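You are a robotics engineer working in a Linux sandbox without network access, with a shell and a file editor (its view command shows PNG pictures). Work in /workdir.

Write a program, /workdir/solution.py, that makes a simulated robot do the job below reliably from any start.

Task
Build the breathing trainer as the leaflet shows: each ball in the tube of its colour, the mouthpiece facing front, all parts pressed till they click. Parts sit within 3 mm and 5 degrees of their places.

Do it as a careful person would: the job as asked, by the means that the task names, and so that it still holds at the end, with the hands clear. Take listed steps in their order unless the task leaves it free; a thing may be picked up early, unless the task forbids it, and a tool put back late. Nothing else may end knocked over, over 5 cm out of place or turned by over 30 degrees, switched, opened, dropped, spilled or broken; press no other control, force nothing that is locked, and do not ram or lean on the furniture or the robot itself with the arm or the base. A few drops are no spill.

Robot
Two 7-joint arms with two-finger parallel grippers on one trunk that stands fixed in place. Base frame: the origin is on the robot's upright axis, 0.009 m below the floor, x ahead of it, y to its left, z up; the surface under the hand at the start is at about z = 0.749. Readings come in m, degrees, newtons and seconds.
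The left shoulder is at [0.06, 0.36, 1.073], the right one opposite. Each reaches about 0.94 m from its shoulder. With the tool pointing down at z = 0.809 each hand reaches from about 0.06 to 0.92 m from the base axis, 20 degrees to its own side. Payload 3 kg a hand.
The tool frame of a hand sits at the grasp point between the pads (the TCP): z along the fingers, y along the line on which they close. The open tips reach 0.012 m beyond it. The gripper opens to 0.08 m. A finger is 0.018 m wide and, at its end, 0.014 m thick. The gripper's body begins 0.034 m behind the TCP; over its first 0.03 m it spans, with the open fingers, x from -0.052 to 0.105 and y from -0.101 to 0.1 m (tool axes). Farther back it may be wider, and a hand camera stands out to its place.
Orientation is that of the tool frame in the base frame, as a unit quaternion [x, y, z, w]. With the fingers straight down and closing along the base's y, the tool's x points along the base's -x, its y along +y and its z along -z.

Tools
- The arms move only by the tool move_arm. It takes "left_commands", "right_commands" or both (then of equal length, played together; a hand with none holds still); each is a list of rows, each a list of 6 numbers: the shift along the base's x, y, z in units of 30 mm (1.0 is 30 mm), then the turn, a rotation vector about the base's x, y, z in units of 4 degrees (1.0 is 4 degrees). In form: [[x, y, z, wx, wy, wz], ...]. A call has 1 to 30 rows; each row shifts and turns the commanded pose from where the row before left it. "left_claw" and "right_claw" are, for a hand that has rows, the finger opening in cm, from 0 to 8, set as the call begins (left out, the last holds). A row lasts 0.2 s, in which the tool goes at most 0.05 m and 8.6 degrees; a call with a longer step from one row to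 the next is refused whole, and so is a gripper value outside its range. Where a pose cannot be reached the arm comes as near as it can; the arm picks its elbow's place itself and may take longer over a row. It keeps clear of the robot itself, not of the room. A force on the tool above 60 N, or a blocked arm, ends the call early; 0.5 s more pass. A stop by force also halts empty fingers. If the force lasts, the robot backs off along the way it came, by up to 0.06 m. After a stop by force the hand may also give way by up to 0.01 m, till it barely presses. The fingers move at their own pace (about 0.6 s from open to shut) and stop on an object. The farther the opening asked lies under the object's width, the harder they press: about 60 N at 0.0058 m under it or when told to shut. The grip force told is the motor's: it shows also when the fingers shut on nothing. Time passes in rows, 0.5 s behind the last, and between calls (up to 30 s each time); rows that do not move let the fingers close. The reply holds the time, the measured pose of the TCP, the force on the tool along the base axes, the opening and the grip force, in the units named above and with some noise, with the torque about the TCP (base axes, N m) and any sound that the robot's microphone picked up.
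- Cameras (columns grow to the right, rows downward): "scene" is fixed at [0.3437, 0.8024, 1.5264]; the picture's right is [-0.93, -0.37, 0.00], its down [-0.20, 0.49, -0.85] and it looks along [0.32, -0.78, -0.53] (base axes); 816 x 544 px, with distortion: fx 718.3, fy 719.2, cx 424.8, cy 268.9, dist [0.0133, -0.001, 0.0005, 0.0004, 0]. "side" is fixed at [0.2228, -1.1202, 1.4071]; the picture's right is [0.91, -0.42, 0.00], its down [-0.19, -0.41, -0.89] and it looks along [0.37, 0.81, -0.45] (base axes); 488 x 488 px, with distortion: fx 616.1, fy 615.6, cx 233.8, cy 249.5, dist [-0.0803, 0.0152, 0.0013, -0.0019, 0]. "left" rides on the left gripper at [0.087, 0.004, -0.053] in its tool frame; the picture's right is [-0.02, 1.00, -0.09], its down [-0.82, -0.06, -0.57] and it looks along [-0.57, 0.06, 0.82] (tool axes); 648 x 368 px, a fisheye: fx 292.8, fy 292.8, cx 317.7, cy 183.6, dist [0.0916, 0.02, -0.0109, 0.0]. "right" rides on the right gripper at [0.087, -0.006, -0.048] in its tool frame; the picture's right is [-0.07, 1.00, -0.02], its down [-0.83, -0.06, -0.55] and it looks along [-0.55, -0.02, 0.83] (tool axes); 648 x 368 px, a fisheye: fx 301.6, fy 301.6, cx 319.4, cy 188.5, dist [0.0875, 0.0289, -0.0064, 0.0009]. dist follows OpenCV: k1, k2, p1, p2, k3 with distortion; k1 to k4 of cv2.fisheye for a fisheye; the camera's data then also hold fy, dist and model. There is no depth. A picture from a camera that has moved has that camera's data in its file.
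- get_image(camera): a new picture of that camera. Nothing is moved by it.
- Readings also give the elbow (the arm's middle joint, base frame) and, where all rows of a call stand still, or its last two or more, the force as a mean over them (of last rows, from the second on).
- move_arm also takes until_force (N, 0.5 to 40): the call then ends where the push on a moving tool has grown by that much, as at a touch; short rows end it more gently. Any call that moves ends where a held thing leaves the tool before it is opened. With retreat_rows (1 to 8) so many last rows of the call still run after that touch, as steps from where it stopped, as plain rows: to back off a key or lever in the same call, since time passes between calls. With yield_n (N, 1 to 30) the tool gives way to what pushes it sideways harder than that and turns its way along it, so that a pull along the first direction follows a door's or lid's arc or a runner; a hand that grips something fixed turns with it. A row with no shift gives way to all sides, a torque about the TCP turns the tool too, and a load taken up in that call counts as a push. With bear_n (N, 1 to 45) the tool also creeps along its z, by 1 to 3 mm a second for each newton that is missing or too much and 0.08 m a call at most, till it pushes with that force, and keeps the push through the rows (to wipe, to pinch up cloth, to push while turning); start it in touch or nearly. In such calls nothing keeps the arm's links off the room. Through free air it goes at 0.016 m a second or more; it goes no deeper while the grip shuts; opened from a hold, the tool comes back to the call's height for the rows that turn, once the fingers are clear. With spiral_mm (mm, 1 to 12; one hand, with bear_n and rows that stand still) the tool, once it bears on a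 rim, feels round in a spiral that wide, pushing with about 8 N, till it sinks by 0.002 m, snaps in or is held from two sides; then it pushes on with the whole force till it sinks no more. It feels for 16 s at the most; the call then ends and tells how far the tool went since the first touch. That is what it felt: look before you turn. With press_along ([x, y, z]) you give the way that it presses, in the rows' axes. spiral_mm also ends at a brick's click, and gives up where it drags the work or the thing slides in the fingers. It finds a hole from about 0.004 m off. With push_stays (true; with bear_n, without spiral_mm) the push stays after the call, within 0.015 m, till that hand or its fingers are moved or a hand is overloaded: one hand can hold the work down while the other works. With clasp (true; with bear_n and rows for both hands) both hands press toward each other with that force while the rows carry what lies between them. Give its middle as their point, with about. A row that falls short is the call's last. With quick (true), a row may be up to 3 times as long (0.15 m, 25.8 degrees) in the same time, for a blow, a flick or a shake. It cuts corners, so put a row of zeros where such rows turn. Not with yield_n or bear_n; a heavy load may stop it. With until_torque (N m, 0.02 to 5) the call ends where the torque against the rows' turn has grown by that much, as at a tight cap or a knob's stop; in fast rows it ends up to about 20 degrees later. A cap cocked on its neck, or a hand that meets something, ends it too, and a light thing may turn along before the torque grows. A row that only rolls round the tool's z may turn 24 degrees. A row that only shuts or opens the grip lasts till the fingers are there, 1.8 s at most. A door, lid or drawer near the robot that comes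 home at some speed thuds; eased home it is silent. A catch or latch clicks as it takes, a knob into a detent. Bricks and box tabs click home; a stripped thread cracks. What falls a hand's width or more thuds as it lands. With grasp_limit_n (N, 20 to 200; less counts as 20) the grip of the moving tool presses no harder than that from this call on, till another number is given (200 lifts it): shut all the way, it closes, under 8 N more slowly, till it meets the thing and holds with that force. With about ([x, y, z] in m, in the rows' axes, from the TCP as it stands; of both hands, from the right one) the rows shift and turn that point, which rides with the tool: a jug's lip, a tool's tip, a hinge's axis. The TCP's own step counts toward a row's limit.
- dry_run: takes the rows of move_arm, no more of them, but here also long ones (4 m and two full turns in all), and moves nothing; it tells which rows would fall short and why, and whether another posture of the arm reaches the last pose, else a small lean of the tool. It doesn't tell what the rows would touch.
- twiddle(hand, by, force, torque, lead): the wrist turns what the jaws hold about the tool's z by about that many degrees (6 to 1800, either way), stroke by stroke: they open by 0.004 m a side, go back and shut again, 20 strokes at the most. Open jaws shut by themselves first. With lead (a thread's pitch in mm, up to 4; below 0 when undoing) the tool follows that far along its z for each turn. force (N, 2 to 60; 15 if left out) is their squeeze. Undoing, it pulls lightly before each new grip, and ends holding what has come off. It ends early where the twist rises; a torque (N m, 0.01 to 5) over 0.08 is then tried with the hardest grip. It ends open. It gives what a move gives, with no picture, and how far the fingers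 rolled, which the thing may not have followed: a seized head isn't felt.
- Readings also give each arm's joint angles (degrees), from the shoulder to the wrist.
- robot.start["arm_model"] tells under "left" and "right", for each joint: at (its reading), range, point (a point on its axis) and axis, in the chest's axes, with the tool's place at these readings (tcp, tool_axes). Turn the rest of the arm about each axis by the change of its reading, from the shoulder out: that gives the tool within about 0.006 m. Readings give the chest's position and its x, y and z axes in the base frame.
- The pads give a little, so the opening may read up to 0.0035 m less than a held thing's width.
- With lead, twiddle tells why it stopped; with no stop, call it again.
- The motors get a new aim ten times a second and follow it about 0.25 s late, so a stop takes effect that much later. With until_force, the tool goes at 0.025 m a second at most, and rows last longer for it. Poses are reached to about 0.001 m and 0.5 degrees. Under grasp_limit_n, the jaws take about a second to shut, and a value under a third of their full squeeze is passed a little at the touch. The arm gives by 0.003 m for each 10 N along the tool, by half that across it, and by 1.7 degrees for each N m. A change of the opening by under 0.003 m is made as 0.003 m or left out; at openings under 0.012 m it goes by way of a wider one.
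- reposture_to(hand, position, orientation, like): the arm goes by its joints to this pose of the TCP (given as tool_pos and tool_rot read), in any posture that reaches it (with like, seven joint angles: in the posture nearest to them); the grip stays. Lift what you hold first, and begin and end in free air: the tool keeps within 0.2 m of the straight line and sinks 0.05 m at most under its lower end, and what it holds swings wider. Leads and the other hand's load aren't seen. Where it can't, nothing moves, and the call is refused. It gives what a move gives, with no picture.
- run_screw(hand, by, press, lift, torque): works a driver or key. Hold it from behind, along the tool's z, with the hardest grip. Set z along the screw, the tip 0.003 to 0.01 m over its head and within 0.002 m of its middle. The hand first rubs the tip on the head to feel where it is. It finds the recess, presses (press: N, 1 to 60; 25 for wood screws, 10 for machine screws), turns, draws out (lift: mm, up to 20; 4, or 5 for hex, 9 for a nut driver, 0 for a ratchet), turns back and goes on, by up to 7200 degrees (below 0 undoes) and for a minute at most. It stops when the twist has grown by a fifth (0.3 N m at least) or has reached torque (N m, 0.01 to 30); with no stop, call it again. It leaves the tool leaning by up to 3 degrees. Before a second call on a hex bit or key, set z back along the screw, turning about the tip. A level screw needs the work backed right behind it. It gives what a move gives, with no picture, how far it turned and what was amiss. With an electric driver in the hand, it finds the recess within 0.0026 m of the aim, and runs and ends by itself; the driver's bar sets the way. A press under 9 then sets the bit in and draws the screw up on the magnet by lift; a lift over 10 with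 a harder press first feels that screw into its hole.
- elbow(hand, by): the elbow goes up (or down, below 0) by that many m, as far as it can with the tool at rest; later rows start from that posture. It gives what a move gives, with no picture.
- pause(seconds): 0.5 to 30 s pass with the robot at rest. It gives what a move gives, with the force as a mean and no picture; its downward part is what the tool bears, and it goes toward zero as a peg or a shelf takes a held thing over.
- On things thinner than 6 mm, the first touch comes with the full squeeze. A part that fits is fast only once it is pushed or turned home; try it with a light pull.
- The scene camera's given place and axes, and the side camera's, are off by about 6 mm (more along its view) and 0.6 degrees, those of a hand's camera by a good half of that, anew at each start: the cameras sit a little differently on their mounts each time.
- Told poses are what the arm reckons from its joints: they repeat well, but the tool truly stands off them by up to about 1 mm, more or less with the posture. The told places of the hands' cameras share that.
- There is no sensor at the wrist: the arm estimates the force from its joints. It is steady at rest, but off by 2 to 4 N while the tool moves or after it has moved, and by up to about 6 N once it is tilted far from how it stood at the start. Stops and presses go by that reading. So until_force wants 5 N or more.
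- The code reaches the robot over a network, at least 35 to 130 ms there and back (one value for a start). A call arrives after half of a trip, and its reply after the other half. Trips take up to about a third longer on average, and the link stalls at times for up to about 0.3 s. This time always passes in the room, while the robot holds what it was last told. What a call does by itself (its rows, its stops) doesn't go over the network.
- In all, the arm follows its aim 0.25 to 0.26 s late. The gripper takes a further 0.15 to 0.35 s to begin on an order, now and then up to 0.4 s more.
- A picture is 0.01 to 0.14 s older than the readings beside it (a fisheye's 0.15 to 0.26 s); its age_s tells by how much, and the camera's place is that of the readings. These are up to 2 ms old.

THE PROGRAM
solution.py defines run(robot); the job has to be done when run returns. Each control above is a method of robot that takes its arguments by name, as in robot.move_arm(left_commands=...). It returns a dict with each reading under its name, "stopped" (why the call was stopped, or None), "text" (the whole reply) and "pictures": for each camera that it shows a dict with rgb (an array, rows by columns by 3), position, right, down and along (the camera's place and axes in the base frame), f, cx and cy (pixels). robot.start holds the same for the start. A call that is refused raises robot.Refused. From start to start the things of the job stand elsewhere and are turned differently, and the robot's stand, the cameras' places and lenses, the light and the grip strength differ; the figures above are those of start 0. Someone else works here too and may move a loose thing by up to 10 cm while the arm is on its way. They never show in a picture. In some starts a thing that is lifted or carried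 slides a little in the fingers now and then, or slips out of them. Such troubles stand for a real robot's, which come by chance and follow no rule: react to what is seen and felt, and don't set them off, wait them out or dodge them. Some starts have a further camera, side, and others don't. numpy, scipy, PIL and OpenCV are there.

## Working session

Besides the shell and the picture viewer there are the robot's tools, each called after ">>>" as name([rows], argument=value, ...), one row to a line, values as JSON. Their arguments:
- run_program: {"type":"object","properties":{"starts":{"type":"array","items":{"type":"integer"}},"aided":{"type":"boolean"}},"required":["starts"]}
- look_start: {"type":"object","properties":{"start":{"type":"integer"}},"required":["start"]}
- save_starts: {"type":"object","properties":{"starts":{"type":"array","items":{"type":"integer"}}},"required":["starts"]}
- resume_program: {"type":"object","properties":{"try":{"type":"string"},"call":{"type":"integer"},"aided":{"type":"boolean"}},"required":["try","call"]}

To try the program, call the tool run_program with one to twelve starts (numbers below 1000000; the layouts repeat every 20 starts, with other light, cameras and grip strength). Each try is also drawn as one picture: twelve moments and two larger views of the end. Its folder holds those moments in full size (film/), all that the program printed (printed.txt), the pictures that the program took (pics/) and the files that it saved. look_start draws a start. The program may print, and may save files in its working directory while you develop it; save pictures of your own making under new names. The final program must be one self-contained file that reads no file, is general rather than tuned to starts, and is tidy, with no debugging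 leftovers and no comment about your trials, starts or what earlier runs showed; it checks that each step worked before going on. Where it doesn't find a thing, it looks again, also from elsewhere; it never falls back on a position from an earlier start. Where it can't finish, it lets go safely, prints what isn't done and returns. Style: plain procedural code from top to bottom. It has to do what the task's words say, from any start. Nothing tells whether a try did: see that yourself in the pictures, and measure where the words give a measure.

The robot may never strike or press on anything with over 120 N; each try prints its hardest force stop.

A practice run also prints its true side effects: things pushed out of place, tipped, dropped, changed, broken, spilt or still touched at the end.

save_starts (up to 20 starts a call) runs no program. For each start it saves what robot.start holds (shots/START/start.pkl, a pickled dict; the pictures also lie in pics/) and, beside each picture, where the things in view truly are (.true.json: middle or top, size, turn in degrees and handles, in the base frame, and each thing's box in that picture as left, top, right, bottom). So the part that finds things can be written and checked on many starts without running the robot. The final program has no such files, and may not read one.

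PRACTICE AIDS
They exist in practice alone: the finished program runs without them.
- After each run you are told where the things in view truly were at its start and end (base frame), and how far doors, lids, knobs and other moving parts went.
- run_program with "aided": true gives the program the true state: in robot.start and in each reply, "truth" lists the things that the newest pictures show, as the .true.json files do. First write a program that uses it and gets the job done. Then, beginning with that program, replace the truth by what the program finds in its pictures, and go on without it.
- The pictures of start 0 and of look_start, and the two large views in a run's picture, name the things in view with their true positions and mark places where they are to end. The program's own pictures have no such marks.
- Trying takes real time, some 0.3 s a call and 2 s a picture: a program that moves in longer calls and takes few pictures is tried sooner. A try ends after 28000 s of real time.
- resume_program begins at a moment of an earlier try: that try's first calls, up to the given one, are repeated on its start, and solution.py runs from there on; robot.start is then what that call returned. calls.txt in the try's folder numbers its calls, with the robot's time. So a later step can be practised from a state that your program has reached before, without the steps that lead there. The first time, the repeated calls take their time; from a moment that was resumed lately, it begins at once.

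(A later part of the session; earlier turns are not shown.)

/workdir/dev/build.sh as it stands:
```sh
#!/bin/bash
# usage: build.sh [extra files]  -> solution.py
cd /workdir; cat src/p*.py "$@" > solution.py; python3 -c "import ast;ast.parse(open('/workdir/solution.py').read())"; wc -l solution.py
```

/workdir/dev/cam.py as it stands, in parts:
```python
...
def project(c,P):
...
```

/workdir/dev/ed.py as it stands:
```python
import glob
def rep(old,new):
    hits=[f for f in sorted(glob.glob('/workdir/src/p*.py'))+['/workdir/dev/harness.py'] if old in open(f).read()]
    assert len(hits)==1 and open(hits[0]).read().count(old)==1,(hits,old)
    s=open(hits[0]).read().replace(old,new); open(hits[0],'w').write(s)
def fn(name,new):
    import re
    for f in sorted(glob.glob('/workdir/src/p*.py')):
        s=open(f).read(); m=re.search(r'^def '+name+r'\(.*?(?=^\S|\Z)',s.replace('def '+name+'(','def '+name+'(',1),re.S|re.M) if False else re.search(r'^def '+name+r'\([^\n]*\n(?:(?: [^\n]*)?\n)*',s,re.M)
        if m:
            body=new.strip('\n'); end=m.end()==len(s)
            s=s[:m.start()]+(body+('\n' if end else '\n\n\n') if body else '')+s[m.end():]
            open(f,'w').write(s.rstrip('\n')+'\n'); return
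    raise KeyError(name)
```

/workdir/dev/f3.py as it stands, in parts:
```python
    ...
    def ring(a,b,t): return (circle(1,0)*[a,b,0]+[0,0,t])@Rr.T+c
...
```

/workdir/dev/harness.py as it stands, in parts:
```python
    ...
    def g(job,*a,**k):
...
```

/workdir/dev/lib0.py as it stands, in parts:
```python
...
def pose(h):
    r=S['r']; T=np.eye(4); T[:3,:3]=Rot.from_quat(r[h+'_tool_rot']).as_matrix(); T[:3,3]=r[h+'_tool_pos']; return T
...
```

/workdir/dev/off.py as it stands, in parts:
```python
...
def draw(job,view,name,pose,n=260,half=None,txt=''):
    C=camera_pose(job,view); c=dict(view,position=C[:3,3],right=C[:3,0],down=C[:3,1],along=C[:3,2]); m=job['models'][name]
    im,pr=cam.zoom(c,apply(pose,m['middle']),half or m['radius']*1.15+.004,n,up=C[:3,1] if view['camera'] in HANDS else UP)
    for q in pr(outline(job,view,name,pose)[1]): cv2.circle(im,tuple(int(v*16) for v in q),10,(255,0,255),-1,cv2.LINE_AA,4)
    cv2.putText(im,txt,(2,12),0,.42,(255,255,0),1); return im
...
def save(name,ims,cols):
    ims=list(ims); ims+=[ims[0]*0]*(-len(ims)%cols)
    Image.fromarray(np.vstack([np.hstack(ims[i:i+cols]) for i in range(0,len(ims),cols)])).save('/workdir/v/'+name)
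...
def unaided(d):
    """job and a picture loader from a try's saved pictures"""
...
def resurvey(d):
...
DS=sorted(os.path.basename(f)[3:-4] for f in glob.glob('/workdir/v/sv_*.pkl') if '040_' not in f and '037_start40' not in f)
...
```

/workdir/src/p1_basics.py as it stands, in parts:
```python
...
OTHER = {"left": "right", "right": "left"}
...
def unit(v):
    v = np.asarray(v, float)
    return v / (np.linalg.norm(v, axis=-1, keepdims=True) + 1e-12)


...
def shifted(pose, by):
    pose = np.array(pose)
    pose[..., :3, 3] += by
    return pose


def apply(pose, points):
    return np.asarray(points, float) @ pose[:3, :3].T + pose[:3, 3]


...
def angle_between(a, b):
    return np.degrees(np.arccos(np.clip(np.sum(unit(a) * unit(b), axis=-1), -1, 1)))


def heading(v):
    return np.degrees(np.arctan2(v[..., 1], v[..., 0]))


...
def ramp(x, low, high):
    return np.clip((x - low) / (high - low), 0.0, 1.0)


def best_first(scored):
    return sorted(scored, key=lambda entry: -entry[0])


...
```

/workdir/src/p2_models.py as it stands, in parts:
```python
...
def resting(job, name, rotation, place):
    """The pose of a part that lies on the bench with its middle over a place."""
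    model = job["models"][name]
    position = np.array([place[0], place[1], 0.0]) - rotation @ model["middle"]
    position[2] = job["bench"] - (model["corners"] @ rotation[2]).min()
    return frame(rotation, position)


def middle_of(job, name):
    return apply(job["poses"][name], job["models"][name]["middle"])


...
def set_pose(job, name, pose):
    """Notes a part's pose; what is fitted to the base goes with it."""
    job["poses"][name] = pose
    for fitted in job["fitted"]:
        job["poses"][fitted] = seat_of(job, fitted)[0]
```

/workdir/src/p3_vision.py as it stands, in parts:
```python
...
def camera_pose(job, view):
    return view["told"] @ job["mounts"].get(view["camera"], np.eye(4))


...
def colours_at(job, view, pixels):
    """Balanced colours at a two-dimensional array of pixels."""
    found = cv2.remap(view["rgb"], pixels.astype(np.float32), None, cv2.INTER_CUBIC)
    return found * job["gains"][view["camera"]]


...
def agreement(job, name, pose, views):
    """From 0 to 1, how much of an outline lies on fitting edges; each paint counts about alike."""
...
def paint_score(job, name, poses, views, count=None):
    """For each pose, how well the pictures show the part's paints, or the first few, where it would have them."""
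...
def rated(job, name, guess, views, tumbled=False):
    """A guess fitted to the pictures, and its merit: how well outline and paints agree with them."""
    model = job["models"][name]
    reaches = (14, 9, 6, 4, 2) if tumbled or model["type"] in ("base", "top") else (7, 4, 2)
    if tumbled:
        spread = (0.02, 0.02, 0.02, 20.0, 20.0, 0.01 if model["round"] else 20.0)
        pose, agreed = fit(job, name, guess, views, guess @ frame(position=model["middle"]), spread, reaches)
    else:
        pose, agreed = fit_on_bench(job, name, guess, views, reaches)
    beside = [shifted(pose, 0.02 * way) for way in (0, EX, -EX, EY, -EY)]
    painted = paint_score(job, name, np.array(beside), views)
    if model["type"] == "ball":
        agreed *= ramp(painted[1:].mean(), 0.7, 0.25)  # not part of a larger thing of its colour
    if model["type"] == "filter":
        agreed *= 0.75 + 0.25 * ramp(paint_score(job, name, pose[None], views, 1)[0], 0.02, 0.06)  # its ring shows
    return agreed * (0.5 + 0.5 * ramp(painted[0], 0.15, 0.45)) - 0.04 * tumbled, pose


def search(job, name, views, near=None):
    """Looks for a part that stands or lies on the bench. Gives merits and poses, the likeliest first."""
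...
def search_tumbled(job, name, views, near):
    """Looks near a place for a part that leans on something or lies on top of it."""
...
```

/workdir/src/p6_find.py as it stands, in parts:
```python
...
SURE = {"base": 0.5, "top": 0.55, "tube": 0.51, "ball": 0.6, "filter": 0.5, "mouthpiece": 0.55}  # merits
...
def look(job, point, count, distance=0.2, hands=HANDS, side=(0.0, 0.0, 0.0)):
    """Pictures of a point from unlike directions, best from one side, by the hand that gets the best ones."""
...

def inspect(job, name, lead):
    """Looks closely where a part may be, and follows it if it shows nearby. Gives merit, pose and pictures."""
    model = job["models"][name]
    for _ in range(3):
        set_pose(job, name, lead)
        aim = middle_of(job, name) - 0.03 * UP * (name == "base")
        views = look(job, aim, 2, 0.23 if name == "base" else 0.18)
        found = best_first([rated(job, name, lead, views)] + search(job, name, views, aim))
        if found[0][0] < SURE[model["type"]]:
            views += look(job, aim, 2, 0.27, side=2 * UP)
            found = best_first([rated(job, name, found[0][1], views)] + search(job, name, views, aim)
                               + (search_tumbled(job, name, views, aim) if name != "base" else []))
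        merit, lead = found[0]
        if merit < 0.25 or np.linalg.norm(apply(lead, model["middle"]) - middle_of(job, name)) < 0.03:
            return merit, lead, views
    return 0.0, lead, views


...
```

View /workdir/v/m.png

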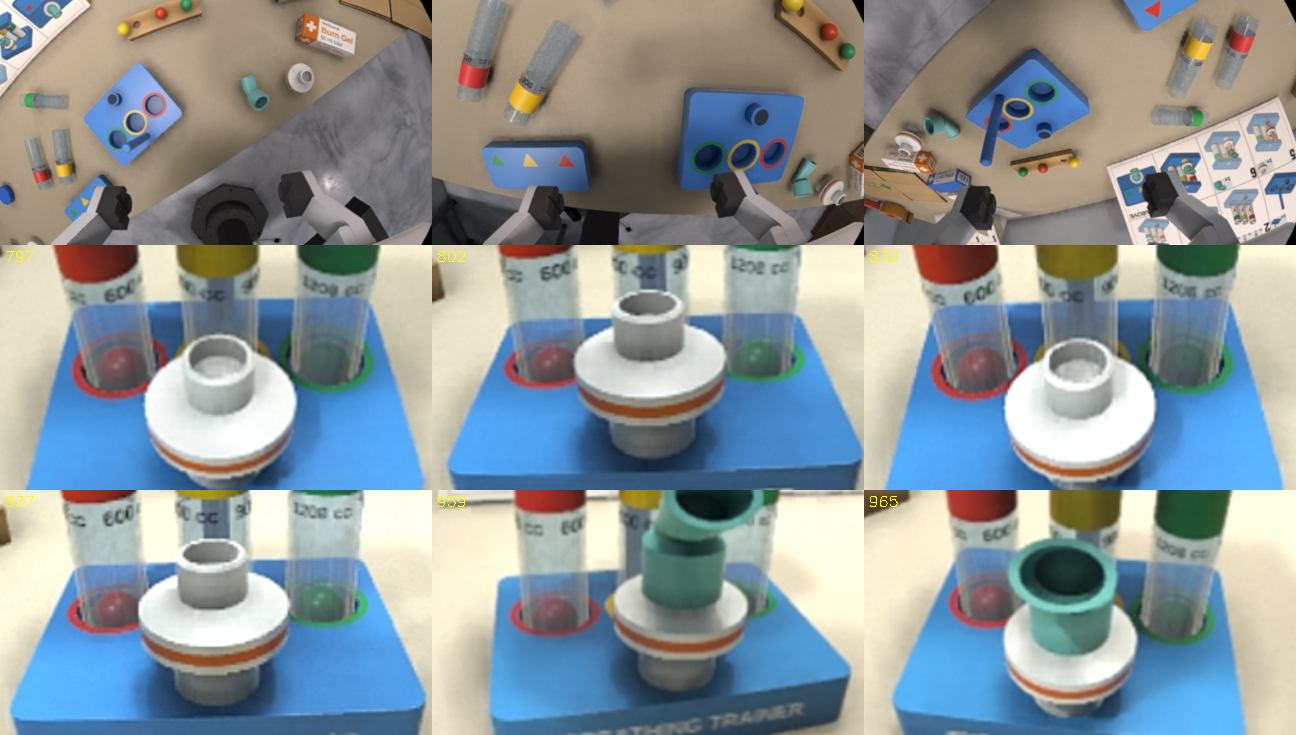

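```bash
cd /workdir && python3 - <<'E'
import re
s=open('/workdir/dev/t2.py').read()
new='''T={143:[(.719,-.045,.799,-76),(.722,.001,.761),(.732,-.041,.761),(.744,-.083,.761),(.722,.002,.805),(.733,-.041,.805),(.744,-.084,.805),(.743,-.039,.86,-76),(.683,-.054,.79),(.675,-.056,.826,-75)],
105:[(.69,-.049,.794,-91),(.705,-.007,.757),(.704,-.049,.757),(.704,-.092,.757),(.705,-.006,.799),(.704,-.049,.799),(.703,-.091,.799),(.714,-.049,.852,-91),(.654,-.048,.784),(.646,-.048,.82,-90)],
108:[(.685,-.046,.787,-104),(.708,-.011,.752),(.698,-.05,.752),(.688,-.089,.752),(.708,-.01,.792),(.698,-.049,.792),(.688,-.089,.792),(.707,-.052,.842,-104),(.652,-.038,.778),(.644,-.036,.812,-106)]}
'''
exec(re.sub(r'T=\{.*?\}\n',new,s,flags=re.S))
E
cmp solution.py runs/062_start143/solution.py && cmp solution.py runs/060_start130/solution.py && echo "solution.py is the file that was tried"; python3 dev/lint.py
cat runs/06[012]_start*/printed.txt | sed 's/row [0-9]* (.* hand)//' | sort | uniq -c; grep -l "left the tool" runs/06[012]_start*/printed.txt | wc -l
```

```text
143 scale 1.027 worst off 1.3 mm top 0 deg, mouthpiece 1 deg
105 scale 0.994 worst off 1.1 mm top 0 deg, mouthpiece 1 deg
108 scale 0.945 worst off 1.2 mm top 0 deg, mouthpiece -2 deg
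solution.py is the file that was tried
unused: []
long lines []
      1 Setback: stopped in : the force on the tool changed by as much as was asked.
     12 Setback: stopped in : the held thing left the tool.
      7 Setback: the filter is not to be seen.
      1 Setback: the fingers met something on their way to the top.
      1 Setback: the fingers met something on their way to the yellow tube.
      1 Setback: the mouthpiece is not in its seat.
      1 Setback: the red tube is no longer where it was.
      3 Setback: the yellow ball is no longer where it was.
      2 Setback: the yellow tube is no longer where it was.
     22 The breathing trainer is built.
6
```

```bash
cd /workdir && grep -l "not to be seen" runs/06[012]_start*/printed.txt; ls runs/061_start123; cat runs/061_start123/printed.txt; wc -l runs/061_start123/calls.txt; tail -3 runs/061_start123/calls.txt; ls runs/061_start123/pics | wc -l
```

```text
runs/061_start123/printed.txt
pics
printed.txt
solution.py
Setback: stopped in row 11 (left hand): the held thing left the tool.
Setback: stopped in row 27 (right hand): the held thing left the tool.
Setback: the filter is not to be seen.
Setback: the filter is not to be seen.
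Setback: the filter is not to be seen.
Setback: the filter is not to be seen.
Setback: the filter is not to be seen.
Setback: the filter is not to be seen.
Setback: the filter is not to be seen.
1164
wc: runs/061_start123/calls.txt: No such file or directory
tail: cannot open 'runs/061_start123/calls.txt' for reading: No such file or directory
```

```bash
cd /workdir && cat > dev/s123.py <<'E'
exec(open('/workdir/dev/off.py').read())
d='061_start123'
job,groups,close=resurvey(d); B=job['bench']
_,fs,load0=unaided(d)
N={int(os.path.basename(f).split('_')[0]):f for f in fs}
def load(n): return load0(N[n])
keys=list(N); SW=[]
for i,n in enumerate(keys):
    p=json.load(open(N[n])); q=np.array(p['position'])
    if n>300 and 'left' in N[n] and q[0]<.48 and q[1]>.36 and 1.07<q[2]<1.13 and abs(p['along'][1]-.06)<.06: SW.append(keys[i:i+8])
E
cat > dev/t1.py <<'E'
exec(open('/workdir/dev/s123.py').read())
print(B,job['edge'][:3,3],heading(job['edge'][:3,0]),[s[0] for s in SW],keys[-1])
i=keys.index(SW[0][0])
for n in keys[i-42:i]:
    p=json.load(open(N[n])); q,a=np.array(p['position']),np.array(p['along']); t=(.765-q[2])/a[2]
    print(os.path.basename(N[n])[:-5],q.round(2),(q+t*a)[:2].round(2))
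V=[load(n) for n in SW[0]]
save('m.png',[V[k]['rgb'] for k in (0,1,4,5,6,7)],2)
E
python3 dev/t1.py
```

```text
0.7402592489057223 [0.51 0.   0.74] 0.0 [928, 974, 1103, 1284, 1331, 1399, 1547, 1593, 1721, 1932, 1979, 2047, 2175, 2221, 2350, 2542, 2588, 2657, 2909, 2955, 3021, 3211, 3257, 3365] 3436
657_right [ 0.55 -0.09  0.88] [ 0.74 -0.01]
662_right [0.55 0.03 0.88] [ 0.74 -0.03]
667_right [ 0.75 -0.27  0.92] [ 0.84 -0.23]
672_right [ 0.92 -0.22  0.92] [ 0.82 -0.23]
679_right [ 0.9  -0.28  0.88] [ 0.84 -0.25]
686_right [ 0.9  -0.28  0.84] [ 0.86 -0.26]
691_right [ 0.82 -0.06  0.96] [ 0.71 -0.11]
703_right [ 0.56 -0.13  0.88] [ 0.75 -0.05]
708_right [ 0.55 -0.07  0.88] [ 0.76 -0.06]
713_right [ 0.52 -0.1   0.91] [ 0.61 -0.1 ]
719_right [ 0.69 -0.12  0.91] [ 0.61 -0.09]
724_right [ 0.73 -0.04  0.98] [ 0.6 -0.1]
730_right [ 0.48 -0.11  0.98] [ 0.61 -0.09]
737_right [ 0.63 -0.15  0.88] [ 0.61 -0.12]
744_right [ 0.64 -0.16  0.84] [ 0.62 -0.14]
760_left [0.64 0.07 0.96] [ 0.72 -0.06]
765_left [ 0.59 -0.1   0.96] [ 0.73 -0.04]
776_right [ 0.69 -0.1   0.91] [ 0.76 -0.15]
781_right [ 0.75 -0.23  0.91] [ 0.76 -0.14]
786_right [ 0.63 -0.16  0.99] [ 0.77 -0.15]
791_right [ 0.89 -0.18  0.99] [ 0.75 -0.14]
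797_right [ 0.73 -0.25  0.92] [ 0.77 -0.17]
802_right [ 0.74 -0.09  0.92] [ 0.77 -0.18]
808_right [ 0.72 -0.14  0.89] [ 0.76 -0.16]
815_right [ 0.7  -0.13  0.85] [ 0.73 -0.15]
820_right [0.73 0.02 0.98] [ 0.75 -0.02]
826_left [0.67 0.17 0.81] [ 0.75 -0.18]
834_left [0.56 0.08 0.86] [ 0.75 -0.07]
853_right [0.59 0.   0.97] [ 0.8  -0.06]
858_right [ 0.56 -0.11  0.92] [0.83 0.01]
863_right [ 0.59 -0.34  0.92] [ 0.58 -0.44]
868_right [ 0.55 -0.51  0.92] [ 0.59 -0.42]
873_right [ 0.45 -0.4   1.  ] [ 0.6  -0.44]
879_right [ 0.69 -0.51  1.  ] [ 0.57 -0.42]
884_right [ 0.72 -0.47  1.  ] [ 0.58 -0.43]
889_right [ 0.55 -0.69  0.9 ] [ 0.58 -0.45]
894_right [ 0.45 -0.5   1.  ] [ 0.58 -0.43]
899_right [ 0.47 -0.26  0.96] [ 0.58 -0.43]
904_right [ 0.56 -0.23  0.92] [ 0.66 -0.22]
909_right [ 0.74 -0.22  0.92] [ 0.64 -0.22]
914_right [ 0.78 -0.26  1.  ] [ 0.63 -0.22]
919_right [ 0.52 -0.19  1.  ] [ 0.66 -0.23]
```

View /workdir/v/m.png

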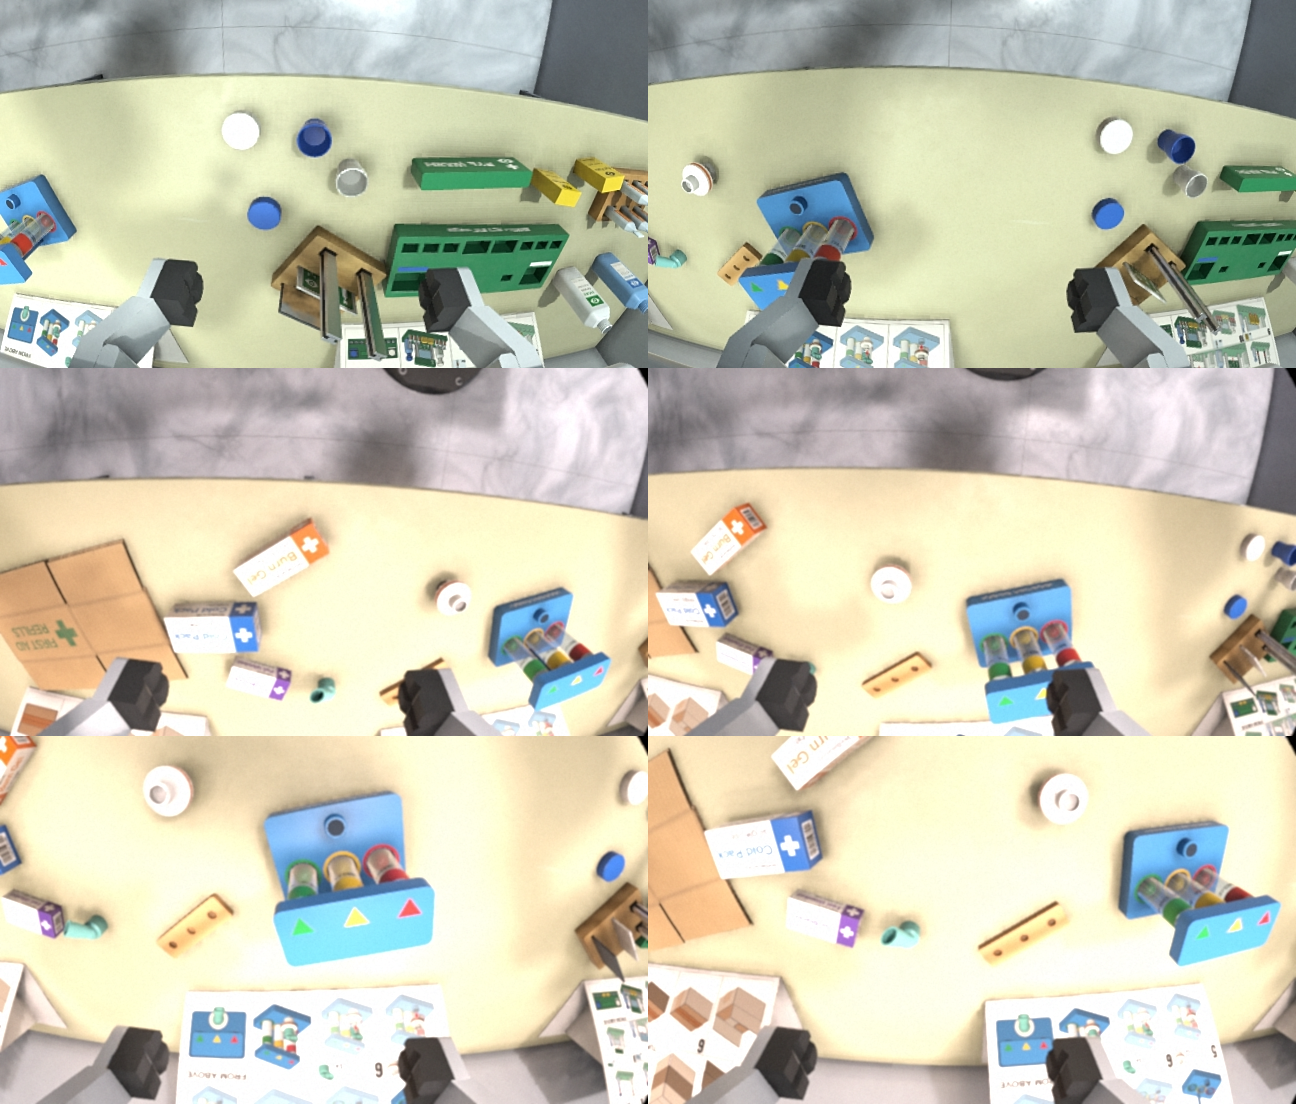

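```bash
cd /workdir && cat > dev/t1.py <<'E'
exec(open('/workdir/dev/s123.py').read())
print(job['gains'],job['scale'],{k:middle_of(job,k) for k in ('filter','mouthpiece') if k in job['poses']})
job['poses']={}; P=resting(job,'filter',np.eye(3),(.648,-.224)); G=apply(P,job['models']['filter']['middle'])
def parts(p,W): return [paint_score(dict(job,models={'f':dict(patches=[pa])}),'f',p[None],W)[0].round(2) for pa in job['models']['filter']['patches']]
def show(r): return [(round(m,2),tuple(apply(p,job['models']['filter']['middle'])[:2].round(2))) for m,p in r[:4]]
print('survey',show(search(job,'filter',[g[0] for g in groups])))
for ns in ([904,909],[904,909,914,919],[904],[909],[914],[919],[SW[0][1]],[SW[0][2]]):
    W=[load(n) for n in ns]; m,p=rated(job,'filter',P,W); print(ns,W[0]['camera'],round(W[0]['noise'],2),round(m,2),'agree',round(agreement(job,'filter',p,W),2),parts(p,W),p[:3,3])
W=[load(n) for n in (904,909,914,919)]; m,p=rated(job,'filter',P,W)
for v in W[:2]:
    for pts,nr,pa in job['models']['filter']['patches']:
        q=apply(p,pts); ok=np.sum(nr*unit(camera_pose(job,v)[:3,3]-q),1)>.3
        c=colours_at(job,v,project(job,v,q[ok][None])); print(pa,np.median(c/job['gains']['right'],1)[0].round(),cv2.cvtColor(np.median(c,1)[None].astype(np.float32),cv2.COLOR_RGB2HSV)[0,0].round(2))
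ks=[]
for n in keys:
    pj=json.load(open(N[n])); q=np.array(pj['position'])
    if n>860 and angle_between(G-q,np.array(pj['along']))<26 and np.linalg.norm(G-q)<.22: ks.append(os.path.basename(N[n])[:-5])
print(ks)
far=shifted(p,[0,0,0])
save('m.png',[draw(job,v,'filter',p,half=.04) for v in W],4)
E
python3 dev/t1.py
```

```text
{'right': array([0.003, 0.003, 0.003], dtype=float32), 'left': array([0.003, 0.003, 0.003], dtype=float32)} 1.0218059349528006 {'filter': array([ 0.582, -0.433,  0.765])}
survey [(0.36, (0.58, -0.43)), (0.36, (0.65, -0.22)), (0.35, (0.65, -0.22)), (0.23, (0.93, 0.59))]
[904, 909] right 0.78 0.41 agree 0.41 [0.72, 0.59, 0.69] [ 0.648 -0.224  0.74 ]
[904, 909, 914, 919] right 0.78 0.36 agree 0.36 [0.7, 0.63, 0.73] [ 0.648 -0.224  0.74 ]
[904] right 0.78 0.46 agree 0.46 [0.82, 0.56, 0.57] [ 0.647 -0.224  0.742]
[909] right 0.84 0.48 agree 0.48 [0.83, 0.57, 0.7] [ 0.649 -0.223  0.742]
[914] right 0.86 0.4 agree 0.4 [0.68, 0.53, 0.62] [ 0.649 -0.224  0.74 ]
[919] right 0.82 0.37 agree 0.37 [0.54, 0.6, 0.82] [ 0.647 -0.224  0.74 ]
[933] left 0.98 0.6 agree 0.6 [0.84, 0.74, 0.91] [ 0.649 -0.222  0.74 ]
[938] left 0.95 0.59 agree 0.59 [0.82, 0.74, 0.92] [ 0.649 -0.223  0.74 ]
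orange [182. 121.  99.] [13.67  0.49  0.49]
white [248. 230. 223.] [9.45 0.16 0.67]
white [238. 230. 226.] [8.43 0.12 0.64]
orange [220. 154. 127.] [15.02  0.46  0.59]
white [251. 229. 219.] [11.7   0.18  0.67]
white [252. 246. 238.] [13.54  0.12  0.68]
['904_right', '909_right', '1018_right', '1023_right', '1147_right', '1152_right', '1178_right', '1183_right', '1261_right', '1266_right', '1374_right', '1379_right', '1442_right', '1447_right', '1523_right', '1529_right', '1698_right', '1703_right', '1827_right', '1832_right', '1909_right', '1914_right', '2022_right', '2027_right', '2151_right', '2156_right', '2326_right', '2331_right', '2518_right', '2523_right', '2633_right', '2638_right', '2700_right', '2705_right', '2885_right', '2890_right', '2998_right', '3003_right', '3064_right', '3070_right', '3187_right', '3192_right', '3341_right', '3346_right', '3411_right', '3416_right']
```

View /workdir/v/m.png

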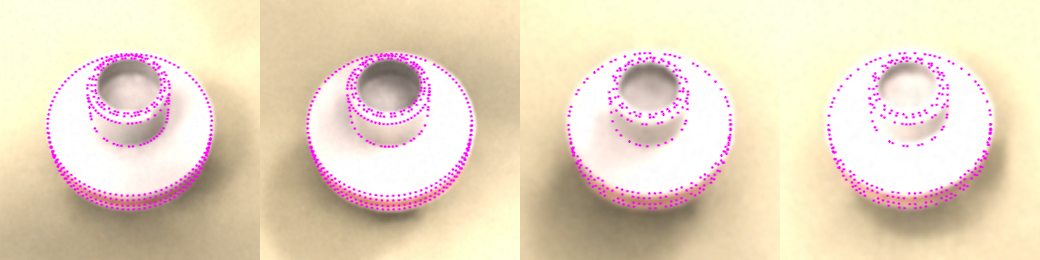

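```bash
cd /workdir && cat > dev/e1.py <<'E'
exec(open('/workdir/dev/ed.py').read())
rep('''        agreed *= 0.75 + 0.25 * ramp(paint_score(job, name, pose[None], views, 1)[0], 0.02, 0.06)  # its ring shows
''','''        ring = min(painted[0], paint_score(job, name, pose[None], views, 1)[0])
        agreed *= np.interp(ring, (0.02, 0.06, 0.4, 0.65), (0.75, 1.0, 1.0, 1.25))  # the ring shows even in glare
''')
rep('''def inspect(job, name, lead):''','''def second_opinion(job, name, merit, pose, views):
    """Lets the other hand's camera judge a doubtful find. Gives merit, pose and pictures."""
    sure = SURE[job["models"][name]["type"]]
    if 0.3 < merit < sure - 0.04:
        set_pose(job, name, pose)
        others = look(job, middle_of(job, name), 2, 0.22, [OTHER[views[0]["camera"]]])
        second = rated(job, name, pose, others)
        if second[0] > sure:
            return *second, others
    return merit, pose, views


def inspect(job, name, lead):''')
rep('''< 0.03:
            return merit, lead, views''','''< 0.03:
            return second_opinion(job, name, merit, lead, views)''')
E
python3 dev/e1.py; cat > dev/t1.py <<'E'
import sys
exec(open('/workdir/dev/s%s.py'%sys.argv[1]).read())
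F=np.array({'105':[.540,.288,.759],'123':[.648,-.224,.765]}[sys.argv[1]]); keys=list(N); mid=job['models']['filter']['middle']
if sys.argv[1]=='123': job['poses']={}
aims=[]
for n in keys:
    p=json.load(open(N[n])); q,a=np.array(p['position']),np.array(p['along']); t=(.765-q[2])/a[2]; aims.append((n,q+t*a,t))
t0=time.time(); true=[];false=[]; i=[k for k,x in enumerate(aims) if x[0]>860][0]; seen=[]
while i<len(aims)-4 and time.time()-t0<150:
    (n,a,t),(n2,a2,t2)=aims[i],aims[i+1]
    if 0<t<.23 and 0<t2<.23 and np.linalg.norm(a-a2)<.06:
        G=(a+a2)/2
        if sum(np.linalg.norm(G-s)<.02 for s in seen)<2:
            seen.append(G)
            for c in (2,4):
                W=[load(k) for k in keys[i:i+c]]
                r=best_first(search(job,'filter',W,G)+(search_tumbled(job,'filter',W,G) if c==4 else []))
                for m,p in r[:1]:
                    q=apply(p,mid)
                    if np.linalg.norm(q-F)<.02: true.append((c,round(m,2),p[2,2].round(1)))
                    elif np.linalg.norm((q-G)[:2])<.05: false.append((round(m,2),c,tuple(q[:2].round(2))))
        i+=4
    else: i+=1
print(sys.argv[1],'true',true); print(' false',len(false),sorted(false)[::-1][:8])
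E
python3 dev/t1.py 105 & python3 dev/t1.py 123; wait
```

```text
123 true [(2, 0.51, 1.0), (4, 0.46, -1.0), (2, 0.54, 1.0), (4, 0.48, -1.0), (2, 0.8, 1.0)]
 false 3 [(0.34, 2, (0.58, -0.43)), (0.32, 4, (0.62, -0.49)), (0.32, 2, (0.62, -0.49))]
Traceback (most recent call last):
  File "/workdir/dev/t1.py", line 2, in <module>
    exec(open('/workdir/dev/s%s.py'%sys.argv[1]).read())
    ~~~~^^^^^^^^^^^^^^^^^^^^^^^^^^^^^^^^^^^^^^^^^^^^^^^^
  File "<string>", line 11, in <module>
  File "<string>", line 6, in load
KeyError: 895
```

```bash
cd /workdir && cat > dev/e1.py <<'E'
exec(open('/workdir/dev/ed.py').read())
fn('second_opinion','''
def second_opinion(job, name, merit, pose, views):
    """Lets the other hand's camera judge a doubtful find. Gives merit, pose and pictures."""
    model = job["models"][name]
    if 0.3 < merit < SURE[model["type"]]:
        place = apply(pose, model["middle"])
        others = look(job, place, 2, 0.22, [OTHER[views[0]["camera"]]])
        for second, seen in best_first([rated(job, name, pose, others)] + search(job, name, others, place)):
            if second > SURE[model["type"]] and np.linalg.norm(apply(seen, model["middle"]) - place) < 0.02:
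                return second, seen, others
    return merit, pose, views
''')
E
python3 dev/e1.py; cat > dev/t1.py <<'E'
exec(open('/workdir/dev/s123.py').read())
job['poses']={}; mid=job['models']['filter']['middle']; G=np.array([.648,-.224,.765])
def show(r): return [(round(m,2),tuple(apply(p,mid)[:2].round(2)),p[2,2].round(1)) for m,p in r[:4]]
for ns in ([904,909],[1018,1023],[1147,1152],[904,909,914,919],[933,938]):
    print(ns,show(search(job,'filter',[load(n) for n in ns],G)))
W=[load(n) for n in (904,909,914,919)]; m,p=best_first(search(job,'filter',W,G)+search_tumbled(job,'filter',W,G))[0]
for got in ([load(933),load(938)],[]):
    look=lambda *a,**k: got
    r=second_opinion(job,'filter',m,p,W); print('second',round(m,2),p[2,2].round(1),'->',round(r[0],2),r[1][2,2].round(1),len(r[2]))
for name in job['models']:
    q=resting(job,name,np.eye(3),(.7,0)); second_opinion(job,name,.4,q,W)
print('no pictures: fine')
E
cat > dev/t3.py <<'E'
exec(open('/workdir/dev/off.py').read())
out=[]
for d in DS[::2]:
    job,groups,close=resurvey(d); V=[g[0] for g in groups]; old=job['poses'].pop('filter',None); mid=job['models']['filter']['middle']
    r=search(job,'filter',V); m,p=r[0]
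    riv=[m2 for m2,p2 in r if np.linalg.norm(apply(p2,mid)-apply(p,mid))>.04][:1]
    out.append((d.split('start')[1],round(m,2),p[2,2].round(),round(riv[0],2),bool(np.linalg.norm(apply(p,mid)-apply(old,mid))<.005)))
print(out)
E
python3 dev/t3.py & python3 dev/t1.py; wait
```

```text
[904, 909] [(0.51, (0.65, -0.22), 1.0), (0.47, (0.65, -0.22), -1.0), (0.3, (0.48, -0.2), 0.5), (0.28, (0.51, -0.21), 0.4)]
[1018, 1023] [(0.54, (0.65, -0.22), 1.0), (0.48, (0.65, -0.22), -1.0), (0.35, (0.49, -0.12), -0.6), (0.34, (0.49, -0.11), -0.7)]
[1147, 1152] [(0.55, (0.65, -0.22), 1.0), (0.48, (0.65, -0.22), -1.0), (0.35, (0.5, -0.11), -0.6), (0.33, (0.49, -0.11), 0.4)]
[904, 909, 914, 919] [(0.46, (0.65, -0.22), -1.0), (0.46, (0.65, -0.22), 1.0), (0.28, (0.49, -0.22), 0.6), (0.26, (0.48, -0.22), -0.7)]
[933, 938] [(0.75, (0.65, -0.22), 1.0), (0.59, (0.65, -0.22), -1.0), (0.38, (0.63, -0.2), -0.7), (0.37, (0.65, -0.22), -0.5)]
second 0.46 -1.0 -> 0.75 1.0 2
second 0.46 -1.0 -> 0.46 -1.0 4
no pictures: fine
[('20', 0.46, 1.0, 0.26, True), ('27', 0.46, 1.0, 0.25, True), ('30', 0.5, 1.0, 0.24, True), ('32', 0.48, 1.0, 0.28, True), ('35', 0.51, 1.0, 0.38, True), ('21', 0.71, 1.0, 0.29, True), ('24', 0.49, 1.0, 0.33, True), ('26', 0.52, 1.0, 0.27, True), ('33', 0.62, 1.0, 0.29, True), ('38', 0.52, 1.0, 0.3, True), ('41', 0.56, 1.0, 0.29, True), ('43', 0.73, 1.0, 0.41, True), ('45', 0.68, 1.0, 0.36, True), ('47', 0.47, 1.0, 0.25, True), ('49', 0.48, 1.0, 0.28, True), ('51', 0.49, 1.0, 0.29, True), ('53', 0.59, 1.0, 0.34, True), ('55', 0.41, 1.0, 0.34, True), ('57', 0.58, 1.0, 0.32, True), ('59', 0.5, 1.0, 0.34, True), ('61', 0.56, 1.0, 0.32, True), ('63', 0.52, 1.0, 0.29, True), ('65', 0.26, 1.0, 0.25, True), ('67', 0.41, 1.0, 0.34, True), ('69', 0.54, 1.0, 0.34, True), ('95', 0.6, 1.0, 0.39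, True), ('123', 0.42, 1.0, 0.36, True)]
```

```bash
cd /workdir && dev/build.sh && python3 dev/lint.py; cp solution.py dev/final_063.py; rm -rf dev/src_063; cp -r src dev/src_063
```

```text
2357 solution.py
unused: []
long lines []
```

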